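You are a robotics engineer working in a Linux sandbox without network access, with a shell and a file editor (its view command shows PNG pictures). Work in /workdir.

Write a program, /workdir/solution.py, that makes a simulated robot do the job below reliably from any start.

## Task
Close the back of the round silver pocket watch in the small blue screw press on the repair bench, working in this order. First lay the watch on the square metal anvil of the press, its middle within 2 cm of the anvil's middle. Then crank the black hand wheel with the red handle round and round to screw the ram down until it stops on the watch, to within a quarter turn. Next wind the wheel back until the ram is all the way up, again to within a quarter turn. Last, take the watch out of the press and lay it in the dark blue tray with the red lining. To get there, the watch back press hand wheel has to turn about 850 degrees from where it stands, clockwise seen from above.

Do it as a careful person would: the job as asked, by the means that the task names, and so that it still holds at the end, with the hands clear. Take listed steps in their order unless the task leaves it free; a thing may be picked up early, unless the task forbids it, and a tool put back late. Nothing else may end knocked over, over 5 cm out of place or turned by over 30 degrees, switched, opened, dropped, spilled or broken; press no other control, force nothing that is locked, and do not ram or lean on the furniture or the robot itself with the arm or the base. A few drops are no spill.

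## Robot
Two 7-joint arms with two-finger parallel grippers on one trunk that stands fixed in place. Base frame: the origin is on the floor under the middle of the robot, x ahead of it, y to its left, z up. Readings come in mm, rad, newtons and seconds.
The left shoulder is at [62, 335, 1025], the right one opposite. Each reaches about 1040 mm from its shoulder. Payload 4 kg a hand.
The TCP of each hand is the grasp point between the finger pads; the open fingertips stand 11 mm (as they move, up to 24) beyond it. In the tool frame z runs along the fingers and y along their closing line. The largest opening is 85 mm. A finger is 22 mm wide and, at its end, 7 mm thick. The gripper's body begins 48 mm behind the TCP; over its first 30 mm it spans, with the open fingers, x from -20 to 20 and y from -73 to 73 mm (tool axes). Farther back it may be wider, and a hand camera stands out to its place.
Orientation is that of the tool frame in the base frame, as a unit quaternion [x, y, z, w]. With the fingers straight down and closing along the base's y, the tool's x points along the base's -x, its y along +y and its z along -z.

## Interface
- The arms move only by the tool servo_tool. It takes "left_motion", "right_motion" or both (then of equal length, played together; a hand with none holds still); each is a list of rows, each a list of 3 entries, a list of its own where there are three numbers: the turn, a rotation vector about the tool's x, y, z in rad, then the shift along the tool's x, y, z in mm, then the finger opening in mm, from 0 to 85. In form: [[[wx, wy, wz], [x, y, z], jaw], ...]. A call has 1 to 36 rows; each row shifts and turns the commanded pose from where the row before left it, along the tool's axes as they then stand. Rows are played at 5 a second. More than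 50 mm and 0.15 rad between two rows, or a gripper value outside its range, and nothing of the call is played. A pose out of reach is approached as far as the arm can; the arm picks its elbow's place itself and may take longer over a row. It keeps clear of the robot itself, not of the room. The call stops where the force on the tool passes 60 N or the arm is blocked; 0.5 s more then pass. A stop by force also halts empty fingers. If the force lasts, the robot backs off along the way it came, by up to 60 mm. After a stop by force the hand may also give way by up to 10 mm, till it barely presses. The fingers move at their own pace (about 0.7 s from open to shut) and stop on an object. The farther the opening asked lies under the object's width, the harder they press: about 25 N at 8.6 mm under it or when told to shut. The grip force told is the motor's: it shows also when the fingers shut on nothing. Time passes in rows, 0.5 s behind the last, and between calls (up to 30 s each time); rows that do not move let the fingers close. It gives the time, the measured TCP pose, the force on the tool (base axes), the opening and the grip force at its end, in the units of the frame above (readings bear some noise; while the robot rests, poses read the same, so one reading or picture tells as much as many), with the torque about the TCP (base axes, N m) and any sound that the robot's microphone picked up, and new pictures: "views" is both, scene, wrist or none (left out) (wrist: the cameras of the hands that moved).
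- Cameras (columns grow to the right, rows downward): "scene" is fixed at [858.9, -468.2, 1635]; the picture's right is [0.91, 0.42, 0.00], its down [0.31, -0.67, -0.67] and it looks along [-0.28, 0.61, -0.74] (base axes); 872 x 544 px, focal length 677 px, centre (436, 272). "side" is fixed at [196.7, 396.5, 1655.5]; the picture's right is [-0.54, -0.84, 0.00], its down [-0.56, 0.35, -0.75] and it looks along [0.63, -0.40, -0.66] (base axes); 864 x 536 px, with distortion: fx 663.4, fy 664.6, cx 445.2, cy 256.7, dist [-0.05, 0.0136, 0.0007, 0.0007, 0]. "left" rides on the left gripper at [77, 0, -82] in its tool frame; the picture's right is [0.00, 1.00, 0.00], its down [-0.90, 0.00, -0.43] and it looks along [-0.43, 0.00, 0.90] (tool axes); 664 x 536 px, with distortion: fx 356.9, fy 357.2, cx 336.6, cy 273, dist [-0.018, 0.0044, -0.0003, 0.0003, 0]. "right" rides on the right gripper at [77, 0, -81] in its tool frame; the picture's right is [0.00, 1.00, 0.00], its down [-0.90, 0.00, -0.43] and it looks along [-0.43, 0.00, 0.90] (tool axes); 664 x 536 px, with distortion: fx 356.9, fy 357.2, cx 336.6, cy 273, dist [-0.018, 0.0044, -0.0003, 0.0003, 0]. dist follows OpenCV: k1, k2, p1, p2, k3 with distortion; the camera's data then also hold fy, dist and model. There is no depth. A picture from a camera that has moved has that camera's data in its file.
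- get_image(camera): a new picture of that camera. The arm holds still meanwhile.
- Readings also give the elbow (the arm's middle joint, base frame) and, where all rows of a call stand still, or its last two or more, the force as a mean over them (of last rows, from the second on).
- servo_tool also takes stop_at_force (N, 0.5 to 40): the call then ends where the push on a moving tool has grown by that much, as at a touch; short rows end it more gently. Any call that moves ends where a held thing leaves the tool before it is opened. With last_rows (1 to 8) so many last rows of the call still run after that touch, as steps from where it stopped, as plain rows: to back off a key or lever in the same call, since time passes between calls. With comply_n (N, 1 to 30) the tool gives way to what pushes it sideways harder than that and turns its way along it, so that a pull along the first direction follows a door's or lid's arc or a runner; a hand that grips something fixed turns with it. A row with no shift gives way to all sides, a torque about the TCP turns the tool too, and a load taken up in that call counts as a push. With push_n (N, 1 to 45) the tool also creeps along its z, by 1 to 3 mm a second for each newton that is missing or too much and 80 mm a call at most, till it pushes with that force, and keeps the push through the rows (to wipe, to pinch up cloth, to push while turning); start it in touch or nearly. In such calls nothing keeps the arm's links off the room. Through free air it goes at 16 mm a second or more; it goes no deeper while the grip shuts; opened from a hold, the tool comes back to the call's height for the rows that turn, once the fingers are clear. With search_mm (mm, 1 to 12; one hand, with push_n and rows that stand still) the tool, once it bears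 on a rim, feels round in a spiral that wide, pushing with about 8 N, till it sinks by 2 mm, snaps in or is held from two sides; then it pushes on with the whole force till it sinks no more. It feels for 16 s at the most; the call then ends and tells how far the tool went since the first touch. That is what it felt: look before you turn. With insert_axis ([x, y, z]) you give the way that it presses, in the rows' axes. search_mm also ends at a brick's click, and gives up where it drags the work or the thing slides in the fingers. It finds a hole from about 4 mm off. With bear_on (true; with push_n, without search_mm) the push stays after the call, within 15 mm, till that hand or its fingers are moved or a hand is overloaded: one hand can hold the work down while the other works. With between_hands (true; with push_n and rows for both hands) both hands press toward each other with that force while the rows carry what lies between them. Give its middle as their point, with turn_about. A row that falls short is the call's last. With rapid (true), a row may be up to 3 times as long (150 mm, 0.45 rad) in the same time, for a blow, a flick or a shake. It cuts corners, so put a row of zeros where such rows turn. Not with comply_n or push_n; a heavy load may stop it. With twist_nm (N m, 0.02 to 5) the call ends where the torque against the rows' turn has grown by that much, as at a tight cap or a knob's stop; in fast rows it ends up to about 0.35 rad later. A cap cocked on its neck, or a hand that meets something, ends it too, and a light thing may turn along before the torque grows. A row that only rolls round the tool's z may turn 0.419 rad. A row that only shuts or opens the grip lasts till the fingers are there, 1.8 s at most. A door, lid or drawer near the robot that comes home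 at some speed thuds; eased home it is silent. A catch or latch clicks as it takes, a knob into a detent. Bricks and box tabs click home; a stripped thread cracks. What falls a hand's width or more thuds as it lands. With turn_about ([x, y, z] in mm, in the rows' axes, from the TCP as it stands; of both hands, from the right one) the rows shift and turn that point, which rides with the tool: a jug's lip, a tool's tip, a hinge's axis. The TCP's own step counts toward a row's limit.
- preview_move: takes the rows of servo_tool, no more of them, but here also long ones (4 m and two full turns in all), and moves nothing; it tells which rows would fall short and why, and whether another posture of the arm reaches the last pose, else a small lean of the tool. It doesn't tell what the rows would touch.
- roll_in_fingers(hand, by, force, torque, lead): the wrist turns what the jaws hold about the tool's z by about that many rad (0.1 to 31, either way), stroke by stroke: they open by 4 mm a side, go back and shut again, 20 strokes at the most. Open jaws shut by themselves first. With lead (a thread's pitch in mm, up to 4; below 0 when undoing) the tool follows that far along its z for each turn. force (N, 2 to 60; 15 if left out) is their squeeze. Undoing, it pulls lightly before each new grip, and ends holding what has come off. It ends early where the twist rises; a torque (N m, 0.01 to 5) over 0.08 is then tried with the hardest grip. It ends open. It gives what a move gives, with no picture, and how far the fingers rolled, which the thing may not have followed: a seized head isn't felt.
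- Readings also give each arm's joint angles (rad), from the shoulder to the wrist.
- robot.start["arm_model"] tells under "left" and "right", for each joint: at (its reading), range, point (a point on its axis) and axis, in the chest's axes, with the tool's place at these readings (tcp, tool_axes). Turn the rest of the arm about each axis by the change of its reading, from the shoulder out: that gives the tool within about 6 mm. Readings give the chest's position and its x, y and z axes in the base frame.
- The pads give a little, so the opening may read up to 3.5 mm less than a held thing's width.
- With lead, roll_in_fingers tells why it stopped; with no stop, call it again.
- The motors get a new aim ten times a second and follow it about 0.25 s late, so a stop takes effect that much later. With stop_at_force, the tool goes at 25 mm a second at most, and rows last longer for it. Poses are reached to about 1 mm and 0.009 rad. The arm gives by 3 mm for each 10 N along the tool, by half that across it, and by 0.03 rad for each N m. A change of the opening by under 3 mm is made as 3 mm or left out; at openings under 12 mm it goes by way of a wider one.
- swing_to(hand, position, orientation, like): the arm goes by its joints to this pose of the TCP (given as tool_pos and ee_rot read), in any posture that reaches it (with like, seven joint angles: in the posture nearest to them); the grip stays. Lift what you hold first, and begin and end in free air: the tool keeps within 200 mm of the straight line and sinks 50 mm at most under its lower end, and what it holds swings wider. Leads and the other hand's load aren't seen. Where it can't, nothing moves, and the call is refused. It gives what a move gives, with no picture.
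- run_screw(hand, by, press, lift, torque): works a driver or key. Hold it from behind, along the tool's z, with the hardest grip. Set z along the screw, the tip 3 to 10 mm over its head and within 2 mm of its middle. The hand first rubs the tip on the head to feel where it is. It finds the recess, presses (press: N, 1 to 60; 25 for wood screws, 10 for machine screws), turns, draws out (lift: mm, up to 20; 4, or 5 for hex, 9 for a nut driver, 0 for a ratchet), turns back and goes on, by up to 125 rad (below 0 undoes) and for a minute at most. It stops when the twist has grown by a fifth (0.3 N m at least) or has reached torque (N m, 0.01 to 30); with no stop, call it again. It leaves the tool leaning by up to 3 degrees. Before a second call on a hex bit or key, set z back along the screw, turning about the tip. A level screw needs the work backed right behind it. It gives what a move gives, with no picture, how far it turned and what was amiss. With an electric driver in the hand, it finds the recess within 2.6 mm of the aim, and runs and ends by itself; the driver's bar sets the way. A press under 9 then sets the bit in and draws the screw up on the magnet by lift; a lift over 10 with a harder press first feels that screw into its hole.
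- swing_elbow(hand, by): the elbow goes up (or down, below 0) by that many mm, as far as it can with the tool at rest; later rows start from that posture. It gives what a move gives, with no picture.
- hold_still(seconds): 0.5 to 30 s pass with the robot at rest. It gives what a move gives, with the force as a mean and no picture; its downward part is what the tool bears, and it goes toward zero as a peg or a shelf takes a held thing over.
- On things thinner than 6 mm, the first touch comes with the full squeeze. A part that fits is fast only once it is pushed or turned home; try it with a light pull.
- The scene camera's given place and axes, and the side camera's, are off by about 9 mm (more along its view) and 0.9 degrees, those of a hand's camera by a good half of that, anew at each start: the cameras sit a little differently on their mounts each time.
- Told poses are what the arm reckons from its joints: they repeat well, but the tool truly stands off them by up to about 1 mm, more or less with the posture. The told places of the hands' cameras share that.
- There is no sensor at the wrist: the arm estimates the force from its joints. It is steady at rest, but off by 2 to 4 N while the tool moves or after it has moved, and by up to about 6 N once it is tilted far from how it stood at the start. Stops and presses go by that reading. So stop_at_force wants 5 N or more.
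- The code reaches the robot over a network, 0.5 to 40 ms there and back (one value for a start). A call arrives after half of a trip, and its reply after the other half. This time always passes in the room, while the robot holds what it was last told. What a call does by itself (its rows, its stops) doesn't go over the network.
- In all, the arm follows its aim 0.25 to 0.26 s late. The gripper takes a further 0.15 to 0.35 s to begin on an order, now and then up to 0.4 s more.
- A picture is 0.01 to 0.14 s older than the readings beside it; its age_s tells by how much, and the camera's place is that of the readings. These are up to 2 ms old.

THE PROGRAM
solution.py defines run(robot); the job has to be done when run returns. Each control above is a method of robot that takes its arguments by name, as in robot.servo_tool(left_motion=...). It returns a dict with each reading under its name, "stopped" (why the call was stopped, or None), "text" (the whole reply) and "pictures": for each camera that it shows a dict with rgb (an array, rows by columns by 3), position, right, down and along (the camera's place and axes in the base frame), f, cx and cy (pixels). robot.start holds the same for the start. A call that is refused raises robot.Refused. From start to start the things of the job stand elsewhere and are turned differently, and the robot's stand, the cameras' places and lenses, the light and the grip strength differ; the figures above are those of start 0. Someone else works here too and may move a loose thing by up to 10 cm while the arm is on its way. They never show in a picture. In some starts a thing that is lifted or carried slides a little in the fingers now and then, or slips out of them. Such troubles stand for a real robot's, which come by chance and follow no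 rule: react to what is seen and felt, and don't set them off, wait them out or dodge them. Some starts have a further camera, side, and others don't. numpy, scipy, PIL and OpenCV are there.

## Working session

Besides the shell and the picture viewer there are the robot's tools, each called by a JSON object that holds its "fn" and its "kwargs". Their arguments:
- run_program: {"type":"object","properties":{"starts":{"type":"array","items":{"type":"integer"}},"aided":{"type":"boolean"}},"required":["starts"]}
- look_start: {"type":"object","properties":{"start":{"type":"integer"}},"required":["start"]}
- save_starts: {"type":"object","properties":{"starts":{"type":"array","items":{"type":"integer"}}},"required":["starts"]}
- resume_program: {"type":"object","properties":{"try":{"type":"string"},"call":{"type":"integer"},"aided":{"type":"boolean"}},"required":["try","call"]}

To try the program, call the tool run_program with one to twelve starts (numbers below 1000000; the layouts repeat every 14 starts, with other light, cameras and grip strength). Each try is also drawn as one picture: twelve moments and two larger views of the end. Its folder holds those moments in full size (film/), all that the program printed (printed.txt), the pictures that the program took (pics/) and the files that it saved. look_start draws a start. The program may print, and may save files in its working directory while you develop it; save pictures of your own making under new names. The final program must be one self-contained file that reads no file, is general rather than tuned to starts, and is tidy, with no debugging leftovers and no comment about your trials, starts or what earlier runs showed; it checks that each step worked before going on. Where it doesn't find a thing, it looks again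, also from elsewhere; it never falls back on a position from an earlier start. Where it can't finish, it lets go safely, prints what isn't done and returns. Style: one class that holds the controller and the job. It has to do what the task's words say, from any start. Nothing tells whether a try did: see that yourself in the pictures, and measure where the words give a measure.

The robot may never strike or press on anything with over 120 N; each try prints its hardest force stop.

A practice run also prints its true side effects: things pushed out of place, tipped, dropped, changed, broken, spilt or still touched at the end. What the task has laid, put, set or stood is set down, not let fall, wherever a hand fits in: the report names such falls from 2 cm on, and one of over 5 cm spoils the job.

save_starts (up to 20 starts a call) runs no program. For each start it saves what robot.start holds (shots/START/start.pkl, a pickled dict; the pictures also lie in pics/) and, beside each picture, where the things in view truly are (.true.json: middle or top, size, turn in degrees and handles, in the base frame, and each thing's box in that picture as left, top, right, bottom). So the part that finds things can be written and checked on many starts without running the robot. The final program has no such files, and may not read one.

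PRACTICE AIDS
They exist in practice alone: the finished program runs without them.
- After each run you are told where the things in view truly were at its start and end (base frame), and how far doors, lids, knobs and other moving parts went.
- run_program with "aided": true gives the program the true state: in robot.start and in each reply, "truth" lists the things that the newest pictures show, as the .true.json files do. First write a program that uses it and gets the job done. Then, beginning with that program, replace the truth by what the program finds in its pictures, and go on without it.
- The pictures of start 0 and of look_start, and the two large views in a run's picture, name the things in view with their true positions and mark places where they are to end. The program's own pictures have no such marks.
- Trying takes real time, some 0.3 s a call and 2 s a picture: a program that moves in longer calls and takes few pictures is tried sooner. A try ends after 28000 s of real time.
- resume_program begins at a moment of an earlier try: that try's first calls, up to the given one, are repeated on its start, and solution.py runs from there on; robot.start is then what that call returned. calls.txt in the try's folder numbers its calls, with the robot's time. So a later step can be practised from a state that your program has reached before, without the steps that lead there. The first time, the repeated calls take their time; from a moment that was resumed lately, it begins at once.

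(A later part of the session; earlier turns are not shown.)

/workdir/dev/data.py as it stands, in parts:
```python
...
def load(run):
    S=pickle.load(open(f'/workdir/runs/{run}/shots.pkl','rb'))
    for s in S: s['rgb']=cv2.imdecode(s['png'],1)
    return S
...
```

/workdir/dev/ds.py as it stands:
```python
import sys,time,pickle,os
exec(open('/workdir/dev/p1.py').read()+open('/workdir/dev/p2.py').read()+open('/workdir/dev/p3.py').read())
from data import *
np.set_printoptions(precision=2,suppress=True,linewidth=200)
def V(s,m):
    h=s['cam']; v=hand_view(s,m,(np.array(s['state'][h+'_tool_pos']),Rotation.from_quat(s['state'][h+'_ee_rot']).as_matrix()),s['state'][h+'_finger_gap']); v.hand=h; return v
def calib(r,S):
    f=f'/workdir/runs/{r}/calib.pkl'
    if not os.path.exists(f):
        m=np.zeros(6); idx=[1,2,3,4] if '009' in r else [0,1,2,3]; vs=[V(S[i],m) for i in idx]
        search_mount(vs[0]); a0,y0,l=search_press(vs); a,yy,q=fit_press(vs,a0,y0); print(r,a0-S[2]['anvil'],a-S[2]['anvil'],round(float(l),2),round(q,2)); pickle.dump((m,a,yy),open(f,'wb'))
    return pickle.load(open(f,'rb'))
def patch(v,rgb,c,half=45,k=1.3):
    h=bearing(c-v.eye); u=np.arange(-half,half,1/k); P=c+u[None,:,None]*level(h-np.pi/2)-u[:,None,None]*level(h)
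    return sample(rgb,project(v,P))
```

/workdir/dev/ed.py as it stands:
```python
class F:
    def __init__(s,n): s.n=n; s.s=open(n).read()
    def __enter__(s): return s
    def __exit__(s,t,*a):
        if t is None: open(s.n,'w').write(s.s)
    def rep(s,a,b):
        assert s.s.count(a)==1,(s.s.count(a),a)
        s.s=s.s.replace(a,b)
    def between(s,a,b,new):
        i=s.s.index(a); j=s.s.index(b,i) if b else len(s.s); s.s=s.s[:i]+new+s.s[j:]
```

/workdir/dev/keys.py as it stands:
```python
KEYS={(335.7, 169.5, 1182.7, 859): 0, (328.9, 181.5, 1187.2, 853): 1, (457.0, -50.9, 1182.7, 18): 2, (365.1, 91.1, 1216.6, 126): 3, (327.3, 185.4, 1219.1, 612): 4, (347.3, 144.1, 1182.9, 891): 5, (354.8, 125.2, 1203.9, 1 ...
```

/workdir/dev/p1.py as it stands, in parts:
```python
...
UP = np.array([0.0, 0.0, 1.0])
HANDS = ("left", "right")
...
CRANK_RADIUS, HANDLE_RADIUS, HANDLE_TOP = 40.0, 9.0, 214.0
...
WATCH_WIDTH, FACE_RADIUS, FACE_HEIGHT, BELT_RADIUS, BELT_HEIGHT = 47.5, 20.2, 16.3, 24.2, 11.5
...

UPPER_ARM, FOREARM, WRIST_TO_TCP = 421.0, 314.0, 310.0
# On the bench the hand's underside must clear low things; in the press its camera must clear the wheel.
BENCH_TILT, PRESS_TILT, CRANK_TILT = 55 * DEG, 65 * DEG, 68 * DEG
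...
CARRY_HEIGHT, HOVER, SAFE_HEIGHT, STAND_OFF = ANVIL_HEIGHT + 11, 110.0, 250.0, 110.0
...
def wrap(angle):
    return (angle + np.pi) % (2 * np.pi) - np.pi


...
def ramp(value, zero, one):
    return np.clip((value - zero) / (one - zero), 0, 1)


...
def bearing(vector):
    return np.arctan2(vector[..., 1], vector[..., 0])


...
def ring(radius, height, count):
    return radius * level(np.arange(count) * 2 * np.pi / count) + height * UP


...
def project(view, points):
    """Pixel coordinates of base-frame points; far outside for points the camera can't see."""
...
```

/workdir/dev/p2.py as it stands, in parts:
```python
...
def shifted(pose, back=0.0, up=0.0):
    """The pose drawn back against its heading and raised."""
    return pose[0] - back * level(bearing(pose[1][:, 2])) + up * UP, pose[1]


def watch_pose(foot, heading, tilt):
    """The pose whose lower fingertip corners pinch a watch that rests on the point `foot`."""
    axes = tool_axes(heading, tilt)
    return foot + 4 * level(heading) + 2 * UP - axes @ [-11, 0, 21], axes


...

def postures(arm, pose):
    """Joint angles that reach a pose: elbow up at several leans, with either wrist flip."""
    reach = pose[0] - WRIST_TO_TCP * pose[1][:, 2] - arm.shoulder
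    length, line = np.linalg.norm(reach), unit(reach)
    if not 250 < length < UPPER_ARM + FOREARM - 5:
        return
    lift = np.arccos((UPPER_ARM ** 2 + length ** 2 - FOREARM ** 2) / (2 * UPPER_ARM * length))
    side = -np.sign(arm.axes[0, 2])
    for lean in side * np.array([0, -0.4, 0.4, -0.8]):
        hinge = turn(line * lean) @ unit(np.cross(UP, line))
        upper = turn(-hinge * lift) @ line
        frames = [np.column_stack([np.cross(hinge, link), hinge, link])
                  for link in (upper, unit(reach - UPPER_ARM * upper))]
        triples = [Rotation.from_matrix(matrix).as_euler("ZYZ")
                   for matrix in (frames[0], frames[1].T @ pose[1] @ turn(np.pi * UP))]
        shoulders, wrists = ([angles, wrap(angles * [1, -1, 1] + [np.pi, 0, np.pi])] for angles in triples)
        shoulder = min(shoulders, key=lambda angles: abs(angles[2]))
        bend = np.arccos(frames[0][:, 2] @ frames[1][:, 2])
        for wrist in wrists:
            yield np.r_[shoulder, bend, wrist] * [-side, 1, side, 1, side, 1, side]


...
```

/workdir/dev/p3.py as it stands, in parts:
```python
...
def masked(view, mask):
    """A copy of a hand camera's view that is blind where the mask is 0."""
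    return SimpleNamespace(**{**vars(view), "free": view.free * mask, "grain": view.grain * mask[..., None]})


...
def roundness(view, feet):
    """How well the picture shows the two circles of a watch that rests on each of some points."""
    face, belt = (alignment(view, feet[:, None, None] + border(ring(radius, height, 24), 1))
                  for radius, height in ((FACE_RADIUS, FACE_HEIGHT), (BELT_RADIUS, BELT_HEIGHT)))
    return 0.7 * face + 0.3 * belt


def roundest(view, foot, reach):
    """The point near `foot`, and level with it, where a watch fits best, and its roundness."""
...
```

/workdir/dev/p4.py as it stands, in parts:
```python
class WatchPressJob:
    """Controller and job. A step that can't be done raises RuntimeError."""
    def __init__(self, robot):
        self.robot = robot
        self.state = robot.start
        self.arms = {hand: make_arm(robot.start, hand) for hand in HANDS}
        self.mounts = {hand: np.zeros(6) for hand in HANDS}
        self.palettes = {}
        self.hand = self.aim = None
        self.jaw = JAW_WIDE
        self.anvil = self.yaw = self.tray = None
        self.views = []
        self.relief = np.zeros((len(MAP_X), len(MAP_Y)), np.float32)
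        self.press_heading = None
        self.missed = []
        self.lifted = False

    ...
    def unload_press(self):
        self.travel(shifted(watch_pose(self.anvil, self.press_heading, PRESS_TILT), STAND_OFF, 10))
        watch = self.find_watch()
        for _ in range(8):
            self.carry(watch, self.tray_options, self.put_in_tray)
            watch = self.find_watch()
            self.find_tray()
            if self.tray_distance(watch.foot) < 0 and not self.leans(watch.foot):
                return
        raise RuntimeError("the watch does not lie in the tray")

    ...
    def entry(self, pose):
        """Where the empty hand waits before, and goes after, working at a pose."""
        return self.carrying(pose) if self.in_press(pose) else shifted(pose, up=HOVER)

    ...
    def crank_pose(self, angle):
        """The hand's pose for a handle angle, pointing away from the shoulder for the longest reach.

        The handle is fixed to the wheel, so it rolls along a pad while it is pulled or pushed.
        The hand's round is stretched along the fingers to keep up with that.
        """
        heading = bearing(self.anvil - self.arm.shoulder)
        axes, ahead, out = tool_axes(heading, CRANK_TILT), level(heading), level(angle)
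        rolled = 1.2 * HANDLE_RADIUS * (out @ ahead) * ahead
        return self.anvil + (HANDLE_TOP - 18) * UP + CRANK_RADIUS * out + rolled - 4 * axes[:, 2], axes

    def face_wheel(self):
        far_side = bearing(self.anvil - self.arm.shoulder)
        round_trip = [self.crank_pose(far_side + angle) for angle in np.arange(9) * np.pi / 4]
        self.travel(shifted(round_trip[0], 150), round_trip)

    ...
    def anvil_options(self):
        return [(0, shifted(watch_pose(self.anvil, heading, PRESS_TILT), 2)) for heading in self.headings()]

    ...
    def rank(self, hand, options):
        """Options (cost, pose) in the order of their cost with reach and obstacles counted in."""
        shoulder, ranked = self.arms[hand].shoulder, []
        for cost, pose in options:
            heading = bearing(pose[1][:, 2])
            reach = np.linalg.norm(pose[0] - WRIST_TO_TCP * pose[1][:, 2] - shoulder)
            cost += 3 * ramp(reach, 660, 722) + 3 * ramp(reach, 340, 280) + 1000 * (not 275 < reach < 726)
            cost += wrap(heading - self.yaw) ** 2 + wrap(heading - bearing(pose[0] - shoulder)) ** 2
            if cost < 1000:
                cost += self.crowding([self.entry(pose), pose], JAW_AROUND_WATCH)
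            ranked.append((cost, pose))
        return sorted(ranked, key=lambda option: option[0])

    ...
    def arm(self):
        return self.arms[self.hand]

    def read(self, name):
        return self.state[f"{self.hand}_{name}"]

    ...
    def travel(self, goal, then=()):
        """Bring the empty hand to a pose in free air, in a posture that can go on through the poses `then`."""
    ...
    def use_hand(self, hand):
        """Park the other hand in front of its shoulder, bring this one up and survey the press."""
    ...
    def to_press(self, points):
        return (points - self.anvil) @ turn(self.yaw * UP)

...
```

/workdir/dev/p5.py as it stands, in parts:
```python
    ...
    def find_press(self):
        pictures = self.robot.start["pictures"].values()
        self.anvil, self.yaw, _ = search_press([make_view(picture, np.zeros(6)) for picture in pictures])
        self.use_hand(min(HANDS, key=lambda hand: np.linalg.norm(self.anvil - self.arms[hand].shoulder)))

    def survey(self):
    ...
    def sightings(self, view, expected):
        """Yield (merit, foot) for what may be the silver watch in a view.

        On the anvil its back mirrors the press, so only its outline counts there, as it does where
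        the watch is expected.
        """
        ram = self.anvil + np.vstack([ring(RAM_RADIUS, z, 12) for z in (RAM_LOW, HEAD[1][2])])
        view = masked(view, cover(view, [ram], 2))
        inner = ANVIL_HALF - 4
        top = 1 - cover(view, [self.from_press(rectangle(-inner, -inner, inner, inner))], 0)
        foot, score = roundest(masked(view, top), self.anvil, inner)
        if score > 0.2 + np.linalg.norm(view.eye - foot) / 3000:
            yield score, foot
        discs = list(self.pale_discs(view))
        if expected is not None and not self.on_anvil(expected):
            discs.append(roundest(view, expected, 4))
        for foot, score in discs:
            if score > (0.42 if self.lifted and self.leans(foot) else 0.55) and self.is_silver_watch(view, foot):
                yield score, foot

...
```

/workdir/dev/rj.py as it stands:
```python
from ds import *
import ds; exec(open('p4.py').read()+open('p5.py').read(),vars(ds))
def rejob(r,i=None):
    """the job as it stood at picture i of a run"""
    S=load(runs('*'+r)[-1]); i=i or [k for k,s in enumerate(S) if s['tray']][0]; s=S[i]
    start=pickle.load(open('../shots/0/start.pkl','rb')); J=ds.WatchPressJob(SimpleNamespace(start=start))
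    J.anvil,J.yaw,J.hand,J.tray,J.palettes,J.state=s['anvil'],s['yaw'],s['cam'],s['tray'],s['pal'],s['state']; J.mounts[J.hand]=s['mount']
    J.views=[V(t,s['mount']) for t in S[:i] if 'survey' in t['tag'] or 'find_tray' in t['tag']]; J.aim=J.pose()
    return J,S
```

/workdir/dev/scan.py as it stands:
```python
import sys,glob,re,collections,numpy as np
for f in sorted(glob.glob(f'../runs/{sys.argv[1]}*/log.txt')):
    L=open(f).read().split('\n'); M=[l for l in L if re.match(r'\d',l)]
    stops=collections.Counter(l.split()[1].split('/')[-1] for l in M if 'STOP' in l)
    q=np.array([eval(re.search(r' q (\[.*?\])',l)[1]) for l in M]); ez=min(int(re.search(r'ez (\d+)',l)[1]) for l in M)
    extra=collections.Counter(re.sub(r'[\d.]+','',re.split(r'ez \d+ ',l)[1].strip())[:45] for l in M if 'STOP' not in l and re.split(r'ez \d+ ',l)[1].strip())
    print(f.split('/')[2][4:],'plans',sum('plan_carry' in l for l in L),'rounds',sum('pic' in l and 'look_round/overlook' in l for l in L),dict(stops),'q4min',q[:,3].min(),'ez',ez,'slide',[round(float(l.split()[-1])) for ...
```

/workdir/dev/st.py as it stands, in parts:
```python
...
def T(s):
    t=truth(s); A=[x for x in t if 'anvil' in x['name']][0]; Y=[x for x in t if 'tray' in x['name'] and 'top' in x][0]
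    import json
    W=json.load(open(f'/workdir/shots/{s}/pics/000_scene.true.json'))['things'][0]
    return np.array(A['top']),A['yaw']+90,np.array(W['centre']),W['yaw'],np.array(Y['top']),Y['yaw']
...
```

```bash
cd /workdir/dev; python - <<'E'
import pickle
R=pickle.load(open('t19.pkl','rb')); th=lambda o:0.2+o[3]/3000
print([(o[0],o[1],round(o[3])) for o in R if not o[2] and o[7]>th(o)],[(o[0],o[1],round(o[3]),round(float(o[7]),2)) for o in R if o[2] and o[6]>3])
from ed import F
with F('p5.py') as f:
    f.rep('''        foot, score = roundest(masked(view, top), self.anvil, inner)
''','''        foot = roundest(view, self.anvil, inner)[0]
        score = roundness(masked(view, top), foot[None])[0]
''')
E
cat > t18.py <<'E'
from rj import *
J,S=rejob(sys.argv[1]); ims=[]
for i in map(int,sys.argv[2].split(',')):
    s=S[i]; v=V(s,J.mounts[J.hand]); c=project(v,J.anvil+10*UP).astype(int); k=3
    im=cv2.resize(s['rgb'][max(c[1]-60,0):c[1]+70,c[0]-70:c[0]+70],None,fx=k,fy=k,interpolation=cv2.INTER_CUBIC)
    for sc,f in J.sightings(v,None):
        print(i,s['tag'],round(float(sc),2),J.to_press(f))
        for p in project(v,f+ring(FACE_RADIUS,FACE_HEIGHT,24)): cv2.circle(im,tuple(((p+.5-[c[0]-70,max(c[1]-60,0)])*k).astype(int)),1,(0,255,0),-1)
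    ims.append(im)
cv2.imwrite('a.png',np.hstack(ims)[...,::-1])
E
python t18.py 011_start108 60,61,66
```

```text
[('011_start108', 77, 220), ('011_start108', 78, 219), ('011_start108', 79, 414)] [('011_start108', 61, 413, 0.46), ('011_start108', 66, 414, 0.46), ('011_start108', 74, 413, 0.45)]
60 unload_press/find_tray/look_round 0.48 [-1.76  0.47  0.  ]
61 unload_press/find_tray/look_round/overlook 0.46 [-10.53   1.84   0.  ]
66 unload_press/find_tray/look_round/overlook 0.46 [-10.02   1.1    0.  ]
```

View /workdir/dev/a.png

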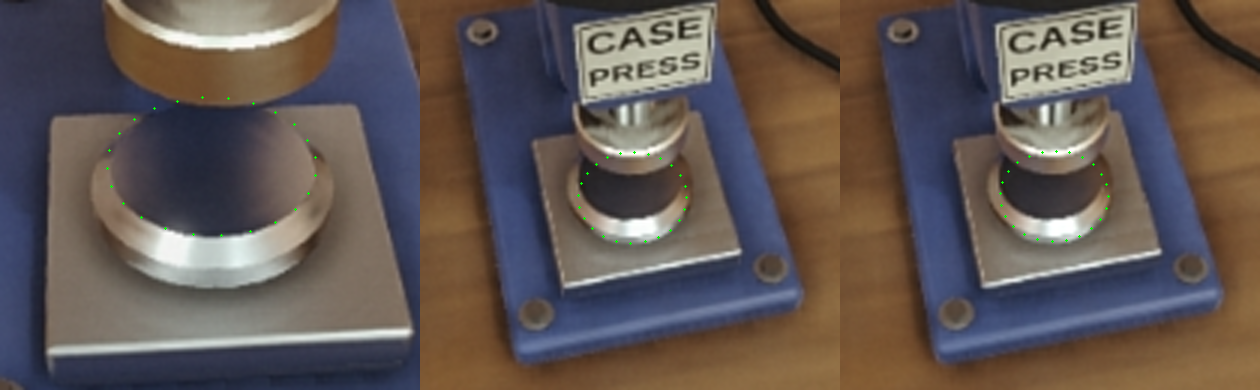

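```bash
cd /workdir/dev; cat > e5.py <<'E'
from ed import F
with F('p1.py') as f:
    f.rep("UPPER_ARM, FOREARM, WRIST_TO_TCP = 421.0, 314.0, 310.0","UPPER_ARM, FOREARM, WRIST_TO_TCP, MOST_STRETCH = 421.0, 314.0, 310.0, 724.0")
with F('p2.py') as f:
    f.rep('''def postures(arm, pose):''','''def stretch(arm, pose):
    """How far the wrist is from the shoulder at a pose of the tool."""
    return np.linalg.norm(pose[0] - WRIST_TO_TCP * pose[1][:, 2] - arm.shoulder)


def postures(arm, pose):''')
with F('p4.py') as f:
    f.rep("        self.hand = self.aim = None\n","        self.hand = self.crank_hand = self.aim = None\n")
    f.rep("self.travel(shifted(watch_pose(self.anvil, self.press_heading, PRESS_TILT), STAND_OFF, 10))",
          "self.travel(self.entry(self.rank(self.hand, self.anvil_options())[0][1]))")
    f.rep('''        The hand's round is stretched along the fingers to keep up with that.''','''        The hand's round is drawn out along the fingers to keep up with that, as far as the arm reaches.''')
    f.rep('''        return self.anvil + (HANDLE_TOP - 18) * UP + CRANK_RADIUS * out + rolled - 4 * axes[:, 2], axes
''','''        pose = self.anvil + (HANDLE_TOP - 18) * UP + CRANK_RADIUS * out + rolled - 4 * axes[:, 2], axes
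        return shifted(pose, max(0, stretch(self.arm, pose) - MOST_STRETCH))
''')
    f.rep('''    def face_wheel(self):
''','''    def face_wheel(self):
        self.use_hand(self.crank_hand)
''')
    f.between("        shoulder, ranked = self.arms[hand].shoulder, []","            if cost < 1000:",'''        arm, ranked = self.arms[hand], []
        for cost, pose in options:
            heading, reach = bearing(pose[1][:, 2]), stretch(arm, pose)
            cost += 3 * ramp(reach, 660, 722) + 3 * ramp(reach, 340, 280) + 1000 * (not 275 < reach < MOST_STRETCH)
            cost += wrap(heading - self.yaw) ** 2 + wrap(heading - bearing(pose[0] - arm.shoulder)) ** 2
''')
with F('p5.py') as f:
    f.rep('''        self.use_hand(min(HANDS, key=lambda hand: np.linalg.norm(self.anvil - self.arms[hand].shoulder)))''',
'''        self.crank_hand = min(HANDS, key=lambda hand: np.linalg.norm(self.anvil - self.arms[hand].shoulder))
        self.use_hand(self.crank_hand)''')
with F('fake.py') as f:
    f.rep("self.arms[hand].shoulder)))\n","self.arms[hand].shoulder))); self.crank_hand=self.hand\n")
E
python e5.py; python fake.py 0 4 | cut -c1-90
python - <<'E'
from st import T
import numpy as np
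print([n for n in range(60) if min(np.hypot(T(n)[0][0]-62,T(n)[0][1]-s) for s in (335,-335))>930],[(n,T(n)[0][:2].round().tolist()) for n in range(14) if abs(T(n)[0][1])<130])
E
```

```text
0 [SSs]|l-10||l-20| room 0.28 elb 444 dev 72 sink 8 clr 63 
1 [SSs]|l-5||l-30| room 0.31 elb 332 dev 106 sink 1 clr 91 
2 .S|r20||r-5| room 0.08 elb 423 dev 56 sink 2 clr 58 
3 [SSs]S|r30|S|r30|s room 0.18 elb 235 dev 83 sink 17 clr 73 
[26, 40, 54] [(5, [833.0, 96.0]), (6, [869.0, 106.0])]
```

```bash
cd /workdir/dev; cat > stage2.py <<'E'

plain_run=run
def run(robot):
    global MOST_STRETCH
    n=KEYS.get(tuple(robot.start['left_tool_pos'])+(round(robot.start['pictures']['scene']['position'][0]),))
    if n==6:
        rank=WatchPressJob.rank
        WatchPressJob.rank=lambda j,h,*a:[(c+50*(h==j.crank_hand and j.press_heading is None),p) for c,p in rank(j,h,*a)]
    else: MOST_STRETCH=704.0
    plain_run(robot)
E
cat p1.py p2.py p3.py p4.py p5.py harness.py keys.py stage2.py > ../solution.py
```

```text
(no output)
```

{"fn": "run_program", "kwargs": {"starts": [6,26], "aided": true}}

```text
start 6: the program ran to its end; ended at 291 s after 152 calls; force stops 0; side effects: none; picture: runs/020_start6/film.png
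truly, at the start (base frame, mm): pocket watch middle [781.0, 33.0, 858.0], turned 169.0 degrees; watch press anvil top [869.0, 106.0, 879.0], turned -85.0 degrees; watch back press hand wheel middle [874.0, 107.0, 1042.0], turned to 180.0 degrees (shut 0.0, open 1300.0); finished repairs tray top [771.0, -109.0, 855.0], turned 146.0 degrees; pocket watch middle [634.0, 144.0, 858.0], turned -80.0 degrees; torch cell middle [598.0, 312.0, 876.0], turned -85.0 degrees
truly, at the end (base frame, mm): pocket watch middle [772.0, -108.0, 862.0], turned 98.0 degrees; watch press anvil top [869.0, 106.0, 879.0], turned -85.0 degrees; watch back press hand wheel middle [863.0, 106.0, 1042.0], turned to 0.4 degrees (shut 0.0, open 1300.0); finished repairs tray top [771.0, -109.0, 855.0], turned 146.0 degrees; torch cell middle [598.0, 312.0, 876.0], turned -85.0 degrees; pocket watch middle [634.0, 144.0, 858.0], turned -80.0 degrees; torch cell middle [593.0, 362.0, 876.0], turned -85.0 degrees; pocket watch middle [643.0, 45.0, 858.0], turned -80.0 degrees; cell tester probe arm middle [787.0, 380.0, 983.0], turned to 95.0 degrees (shut -2.0, open 95.0); torch cell middle [589.0, 411.0, 876.0], turned -85.0 degrees; watch back press ram middle [869.0, 106.0, 952.0], slid to 0.0 (shut 0.0, open 36.0); cell tester middle [728.0, 374.0, 890.0], turned -85.0 degrees; gift plaque middle [664.0, -275.0, 855.0], turned -85.0 degrees
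truly, parts that move: watch back press hand wheel turns from 0 (shut) to 1300 (open) degrees: 180 at the start, 0.1 to 1055.9 on the way, 0.4 at the end; cell tester probe arm turns from -2 (shut) to 95 (open) degrees: 95 at the start, 95 to 95 on the way, 95 at the end; watch back press ram slides from 0 (shut) to 36 (open) mm: 5 at the start, 0 to 29.3 on the way, 0 at the end; demagnetiser key slides from 0 (shut) to 2 (open) mm: -0 at the start, -0 to -0 on the way, -0 at the end; bulb tester key slides from 0 (shut) to 2 (open) mm: -0 at the start, -0 to -0 on the way, -0 at the end; engraving pen switch slides from 0 (shut) to 2 (open) mm: -0 at the start, -0 to -0 on the way, -0 at the end; watch box lid turns from 0 (shut) to 105 (open) degrees: -0 at the start, -0 to -0 on the way, -0 at the end; repair bench second upper drawer slides from 0 (shut) to 340 (open) mm: 0 at the start, 0 to 0 on the way, 0 at the end
Done: lay the watch on the anvil
The ram stopped after 878 degrees clockwise.
Done: screw the ram down onto the watch
The ram reached its top after 1054 degrees back.
Done: wind the ram all the way up
Done: lay the watch in the tray
cpu 15

start 26: the program ran to its end; ended at 268 s after 139 calls; force stops 0; side effects: none; picture: runs/020_start26/film.png
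truly, at the start (base frame, mm): pocket watch middle [775.0, -31.0, 864.0], turned -40.0 degrees; watch press anvil top [941.0, 0.0, 886.0], turned -129.0 degrees; watch back press hand wheel middle [945.0, -4.0, 1048.0], turned to 180.0 degrees (shut 0.0, open 1300.0); finished repairs tray top [652.0, -200.0, 862.0], turned -46.0 degrees; gift plaque middle [471.0, -199.0, 862.0], turned -129.0 degrees; pendant middle [410.0, -290.0, 865.0], turned 111.0 degrees; pendant middle [353.0, -360.0, 865.0], turned 51.0 degrees; solder reel middle [478.0, -334.0, 870.0], turned 51.0 degrees; gift plaque middle [540.0, -114.0, 862.0], turned -129.0 degrees; locket middle [289.0, -424.0, 865.0], turned 31.0 degrees
truly, at the end (base frame, mm): pocket watch middle [653.0, -200.0, 868.0], turned -96.0 degrees; watch press anvil top [941.0, 0.0, 886.0], turned -129.0 degrees; watch back press hand wheel middle [937.0, 3.0, 1048.0], turned to 0.0 degrees (shut 0.0, open 1300.0); finished repairs tray top [652.0, -200.0, 862.0], turned -46.0 degrees; pendant middle [353.0, -360.0, 865.0], turned 51.0 degrees; pendant middle [410.0, -290.0, 865.0], turned 111.0 degrees; solder reel middle [478.0, -334.0, 870.0], turned 51.0 degrees; locket middle [289.0, -424.0, 865.0], turned 31.0 degrees; gift plaque middle [471.0, -199.0, 862.0], turned -129.0 degrees; soldering iron lead middle [600.0, -476.0, 929.0]; soldering iron middle [668.0, -480.0, 980.0], turned 51.0 degrees; rinsing bowl middle [235.0, -522.0, 883.0], turned 51.0 degrees; pocket watch middle [680.0, 43.0, 864.0], turned -124.0 degrees; pocket watch middle [743.0, 121.0, 864.0], turned -124.0 degrees; strap loops drawer middle [661.0, -636.0, 1164.0], slid to 0.0 (shut 0.0, open 115.0); end caps drawer middle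 [732.0, -549.0, 1164.0], slid to 0.0 (shut 0.0, open 115.0)
truly, parts that move: watch back press hand wheel turns from 0 (shut) to 1300 (open) degrees: 180 at the start, -0 to 1053.9 on the way, 0 at the end; strap loops drawer slides from 0 (shut) to 115 (open) mm: 0 at the start, 0 to 0 on the way, 0 at the end; end caps drawer slides from 0 (shut) to 115 (open) mm: 0 at the start, 0 to 0 on the way, 0 at the end; watch cells drawer slides from 0 (shut) to 115 (open) mm: 0 at the start, 0 to 0 on the way, 0 at the end; watch back press ram slides from 0 (shut) to 36 (open) mm: 5 at the start, 0 to 29.3 on the way, 0 at the end; cell tester probe arm turns from -2 (shut) to 95 (open) degrees: 95 at the start, 95 to 95 on the way, 95 at the end; engraving pen switch slides from 0 (shut) to 2 (open) mm: -0 at the start, -0 to -0 on the way, -0 at the end; demagnetiser key slides from 0 (shut) to 2 (open) mm: -0 at the start, -0 to -0 on the way, -0 at the end
Done: lay the watch on the anvil
The ram stopped after 874 degrees clockwise.
Done: screw the ram down onto the watch
The ram reached its top after 1054 degrees back.
Done: wind the ram all the way up
Done: lay the watch in the tray
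cpu 13
```

```bash
cd /workdir/dev; python scan.py 020; grep -h plan_carry ../runs/020*/log.txt; cat p1.py p2.py p3.py p4.py p5.py tail.py > ../solution.py; cp ../solution.py final_v1.py; wc -l ../solution.py; awk 'length>115' ../solution.py; grep -n -i -E "open\(|pickle|truth|trial|debug|start [0-9]" ../solution.py; python -c "import ast;ast.parse(open('../solution.py').read())"
```

```text
start26 plans 2 rounds 0 {'set_down': 1, 'crank': 7} q4min 0.6 ez 1180 slide [-4] 
start6 plans 2 rounds 0 {'crank': 6} q4min 1.1 ez 1209 slide [-3] 
   -> plan_carry ('left', [60, 10])
   -> plan_carry ('left', [10, -5])
   -> plan_carry ('right', [40, 10])
   -> plan_carry ('left', [10, -35])
1165 ../solution.py
```

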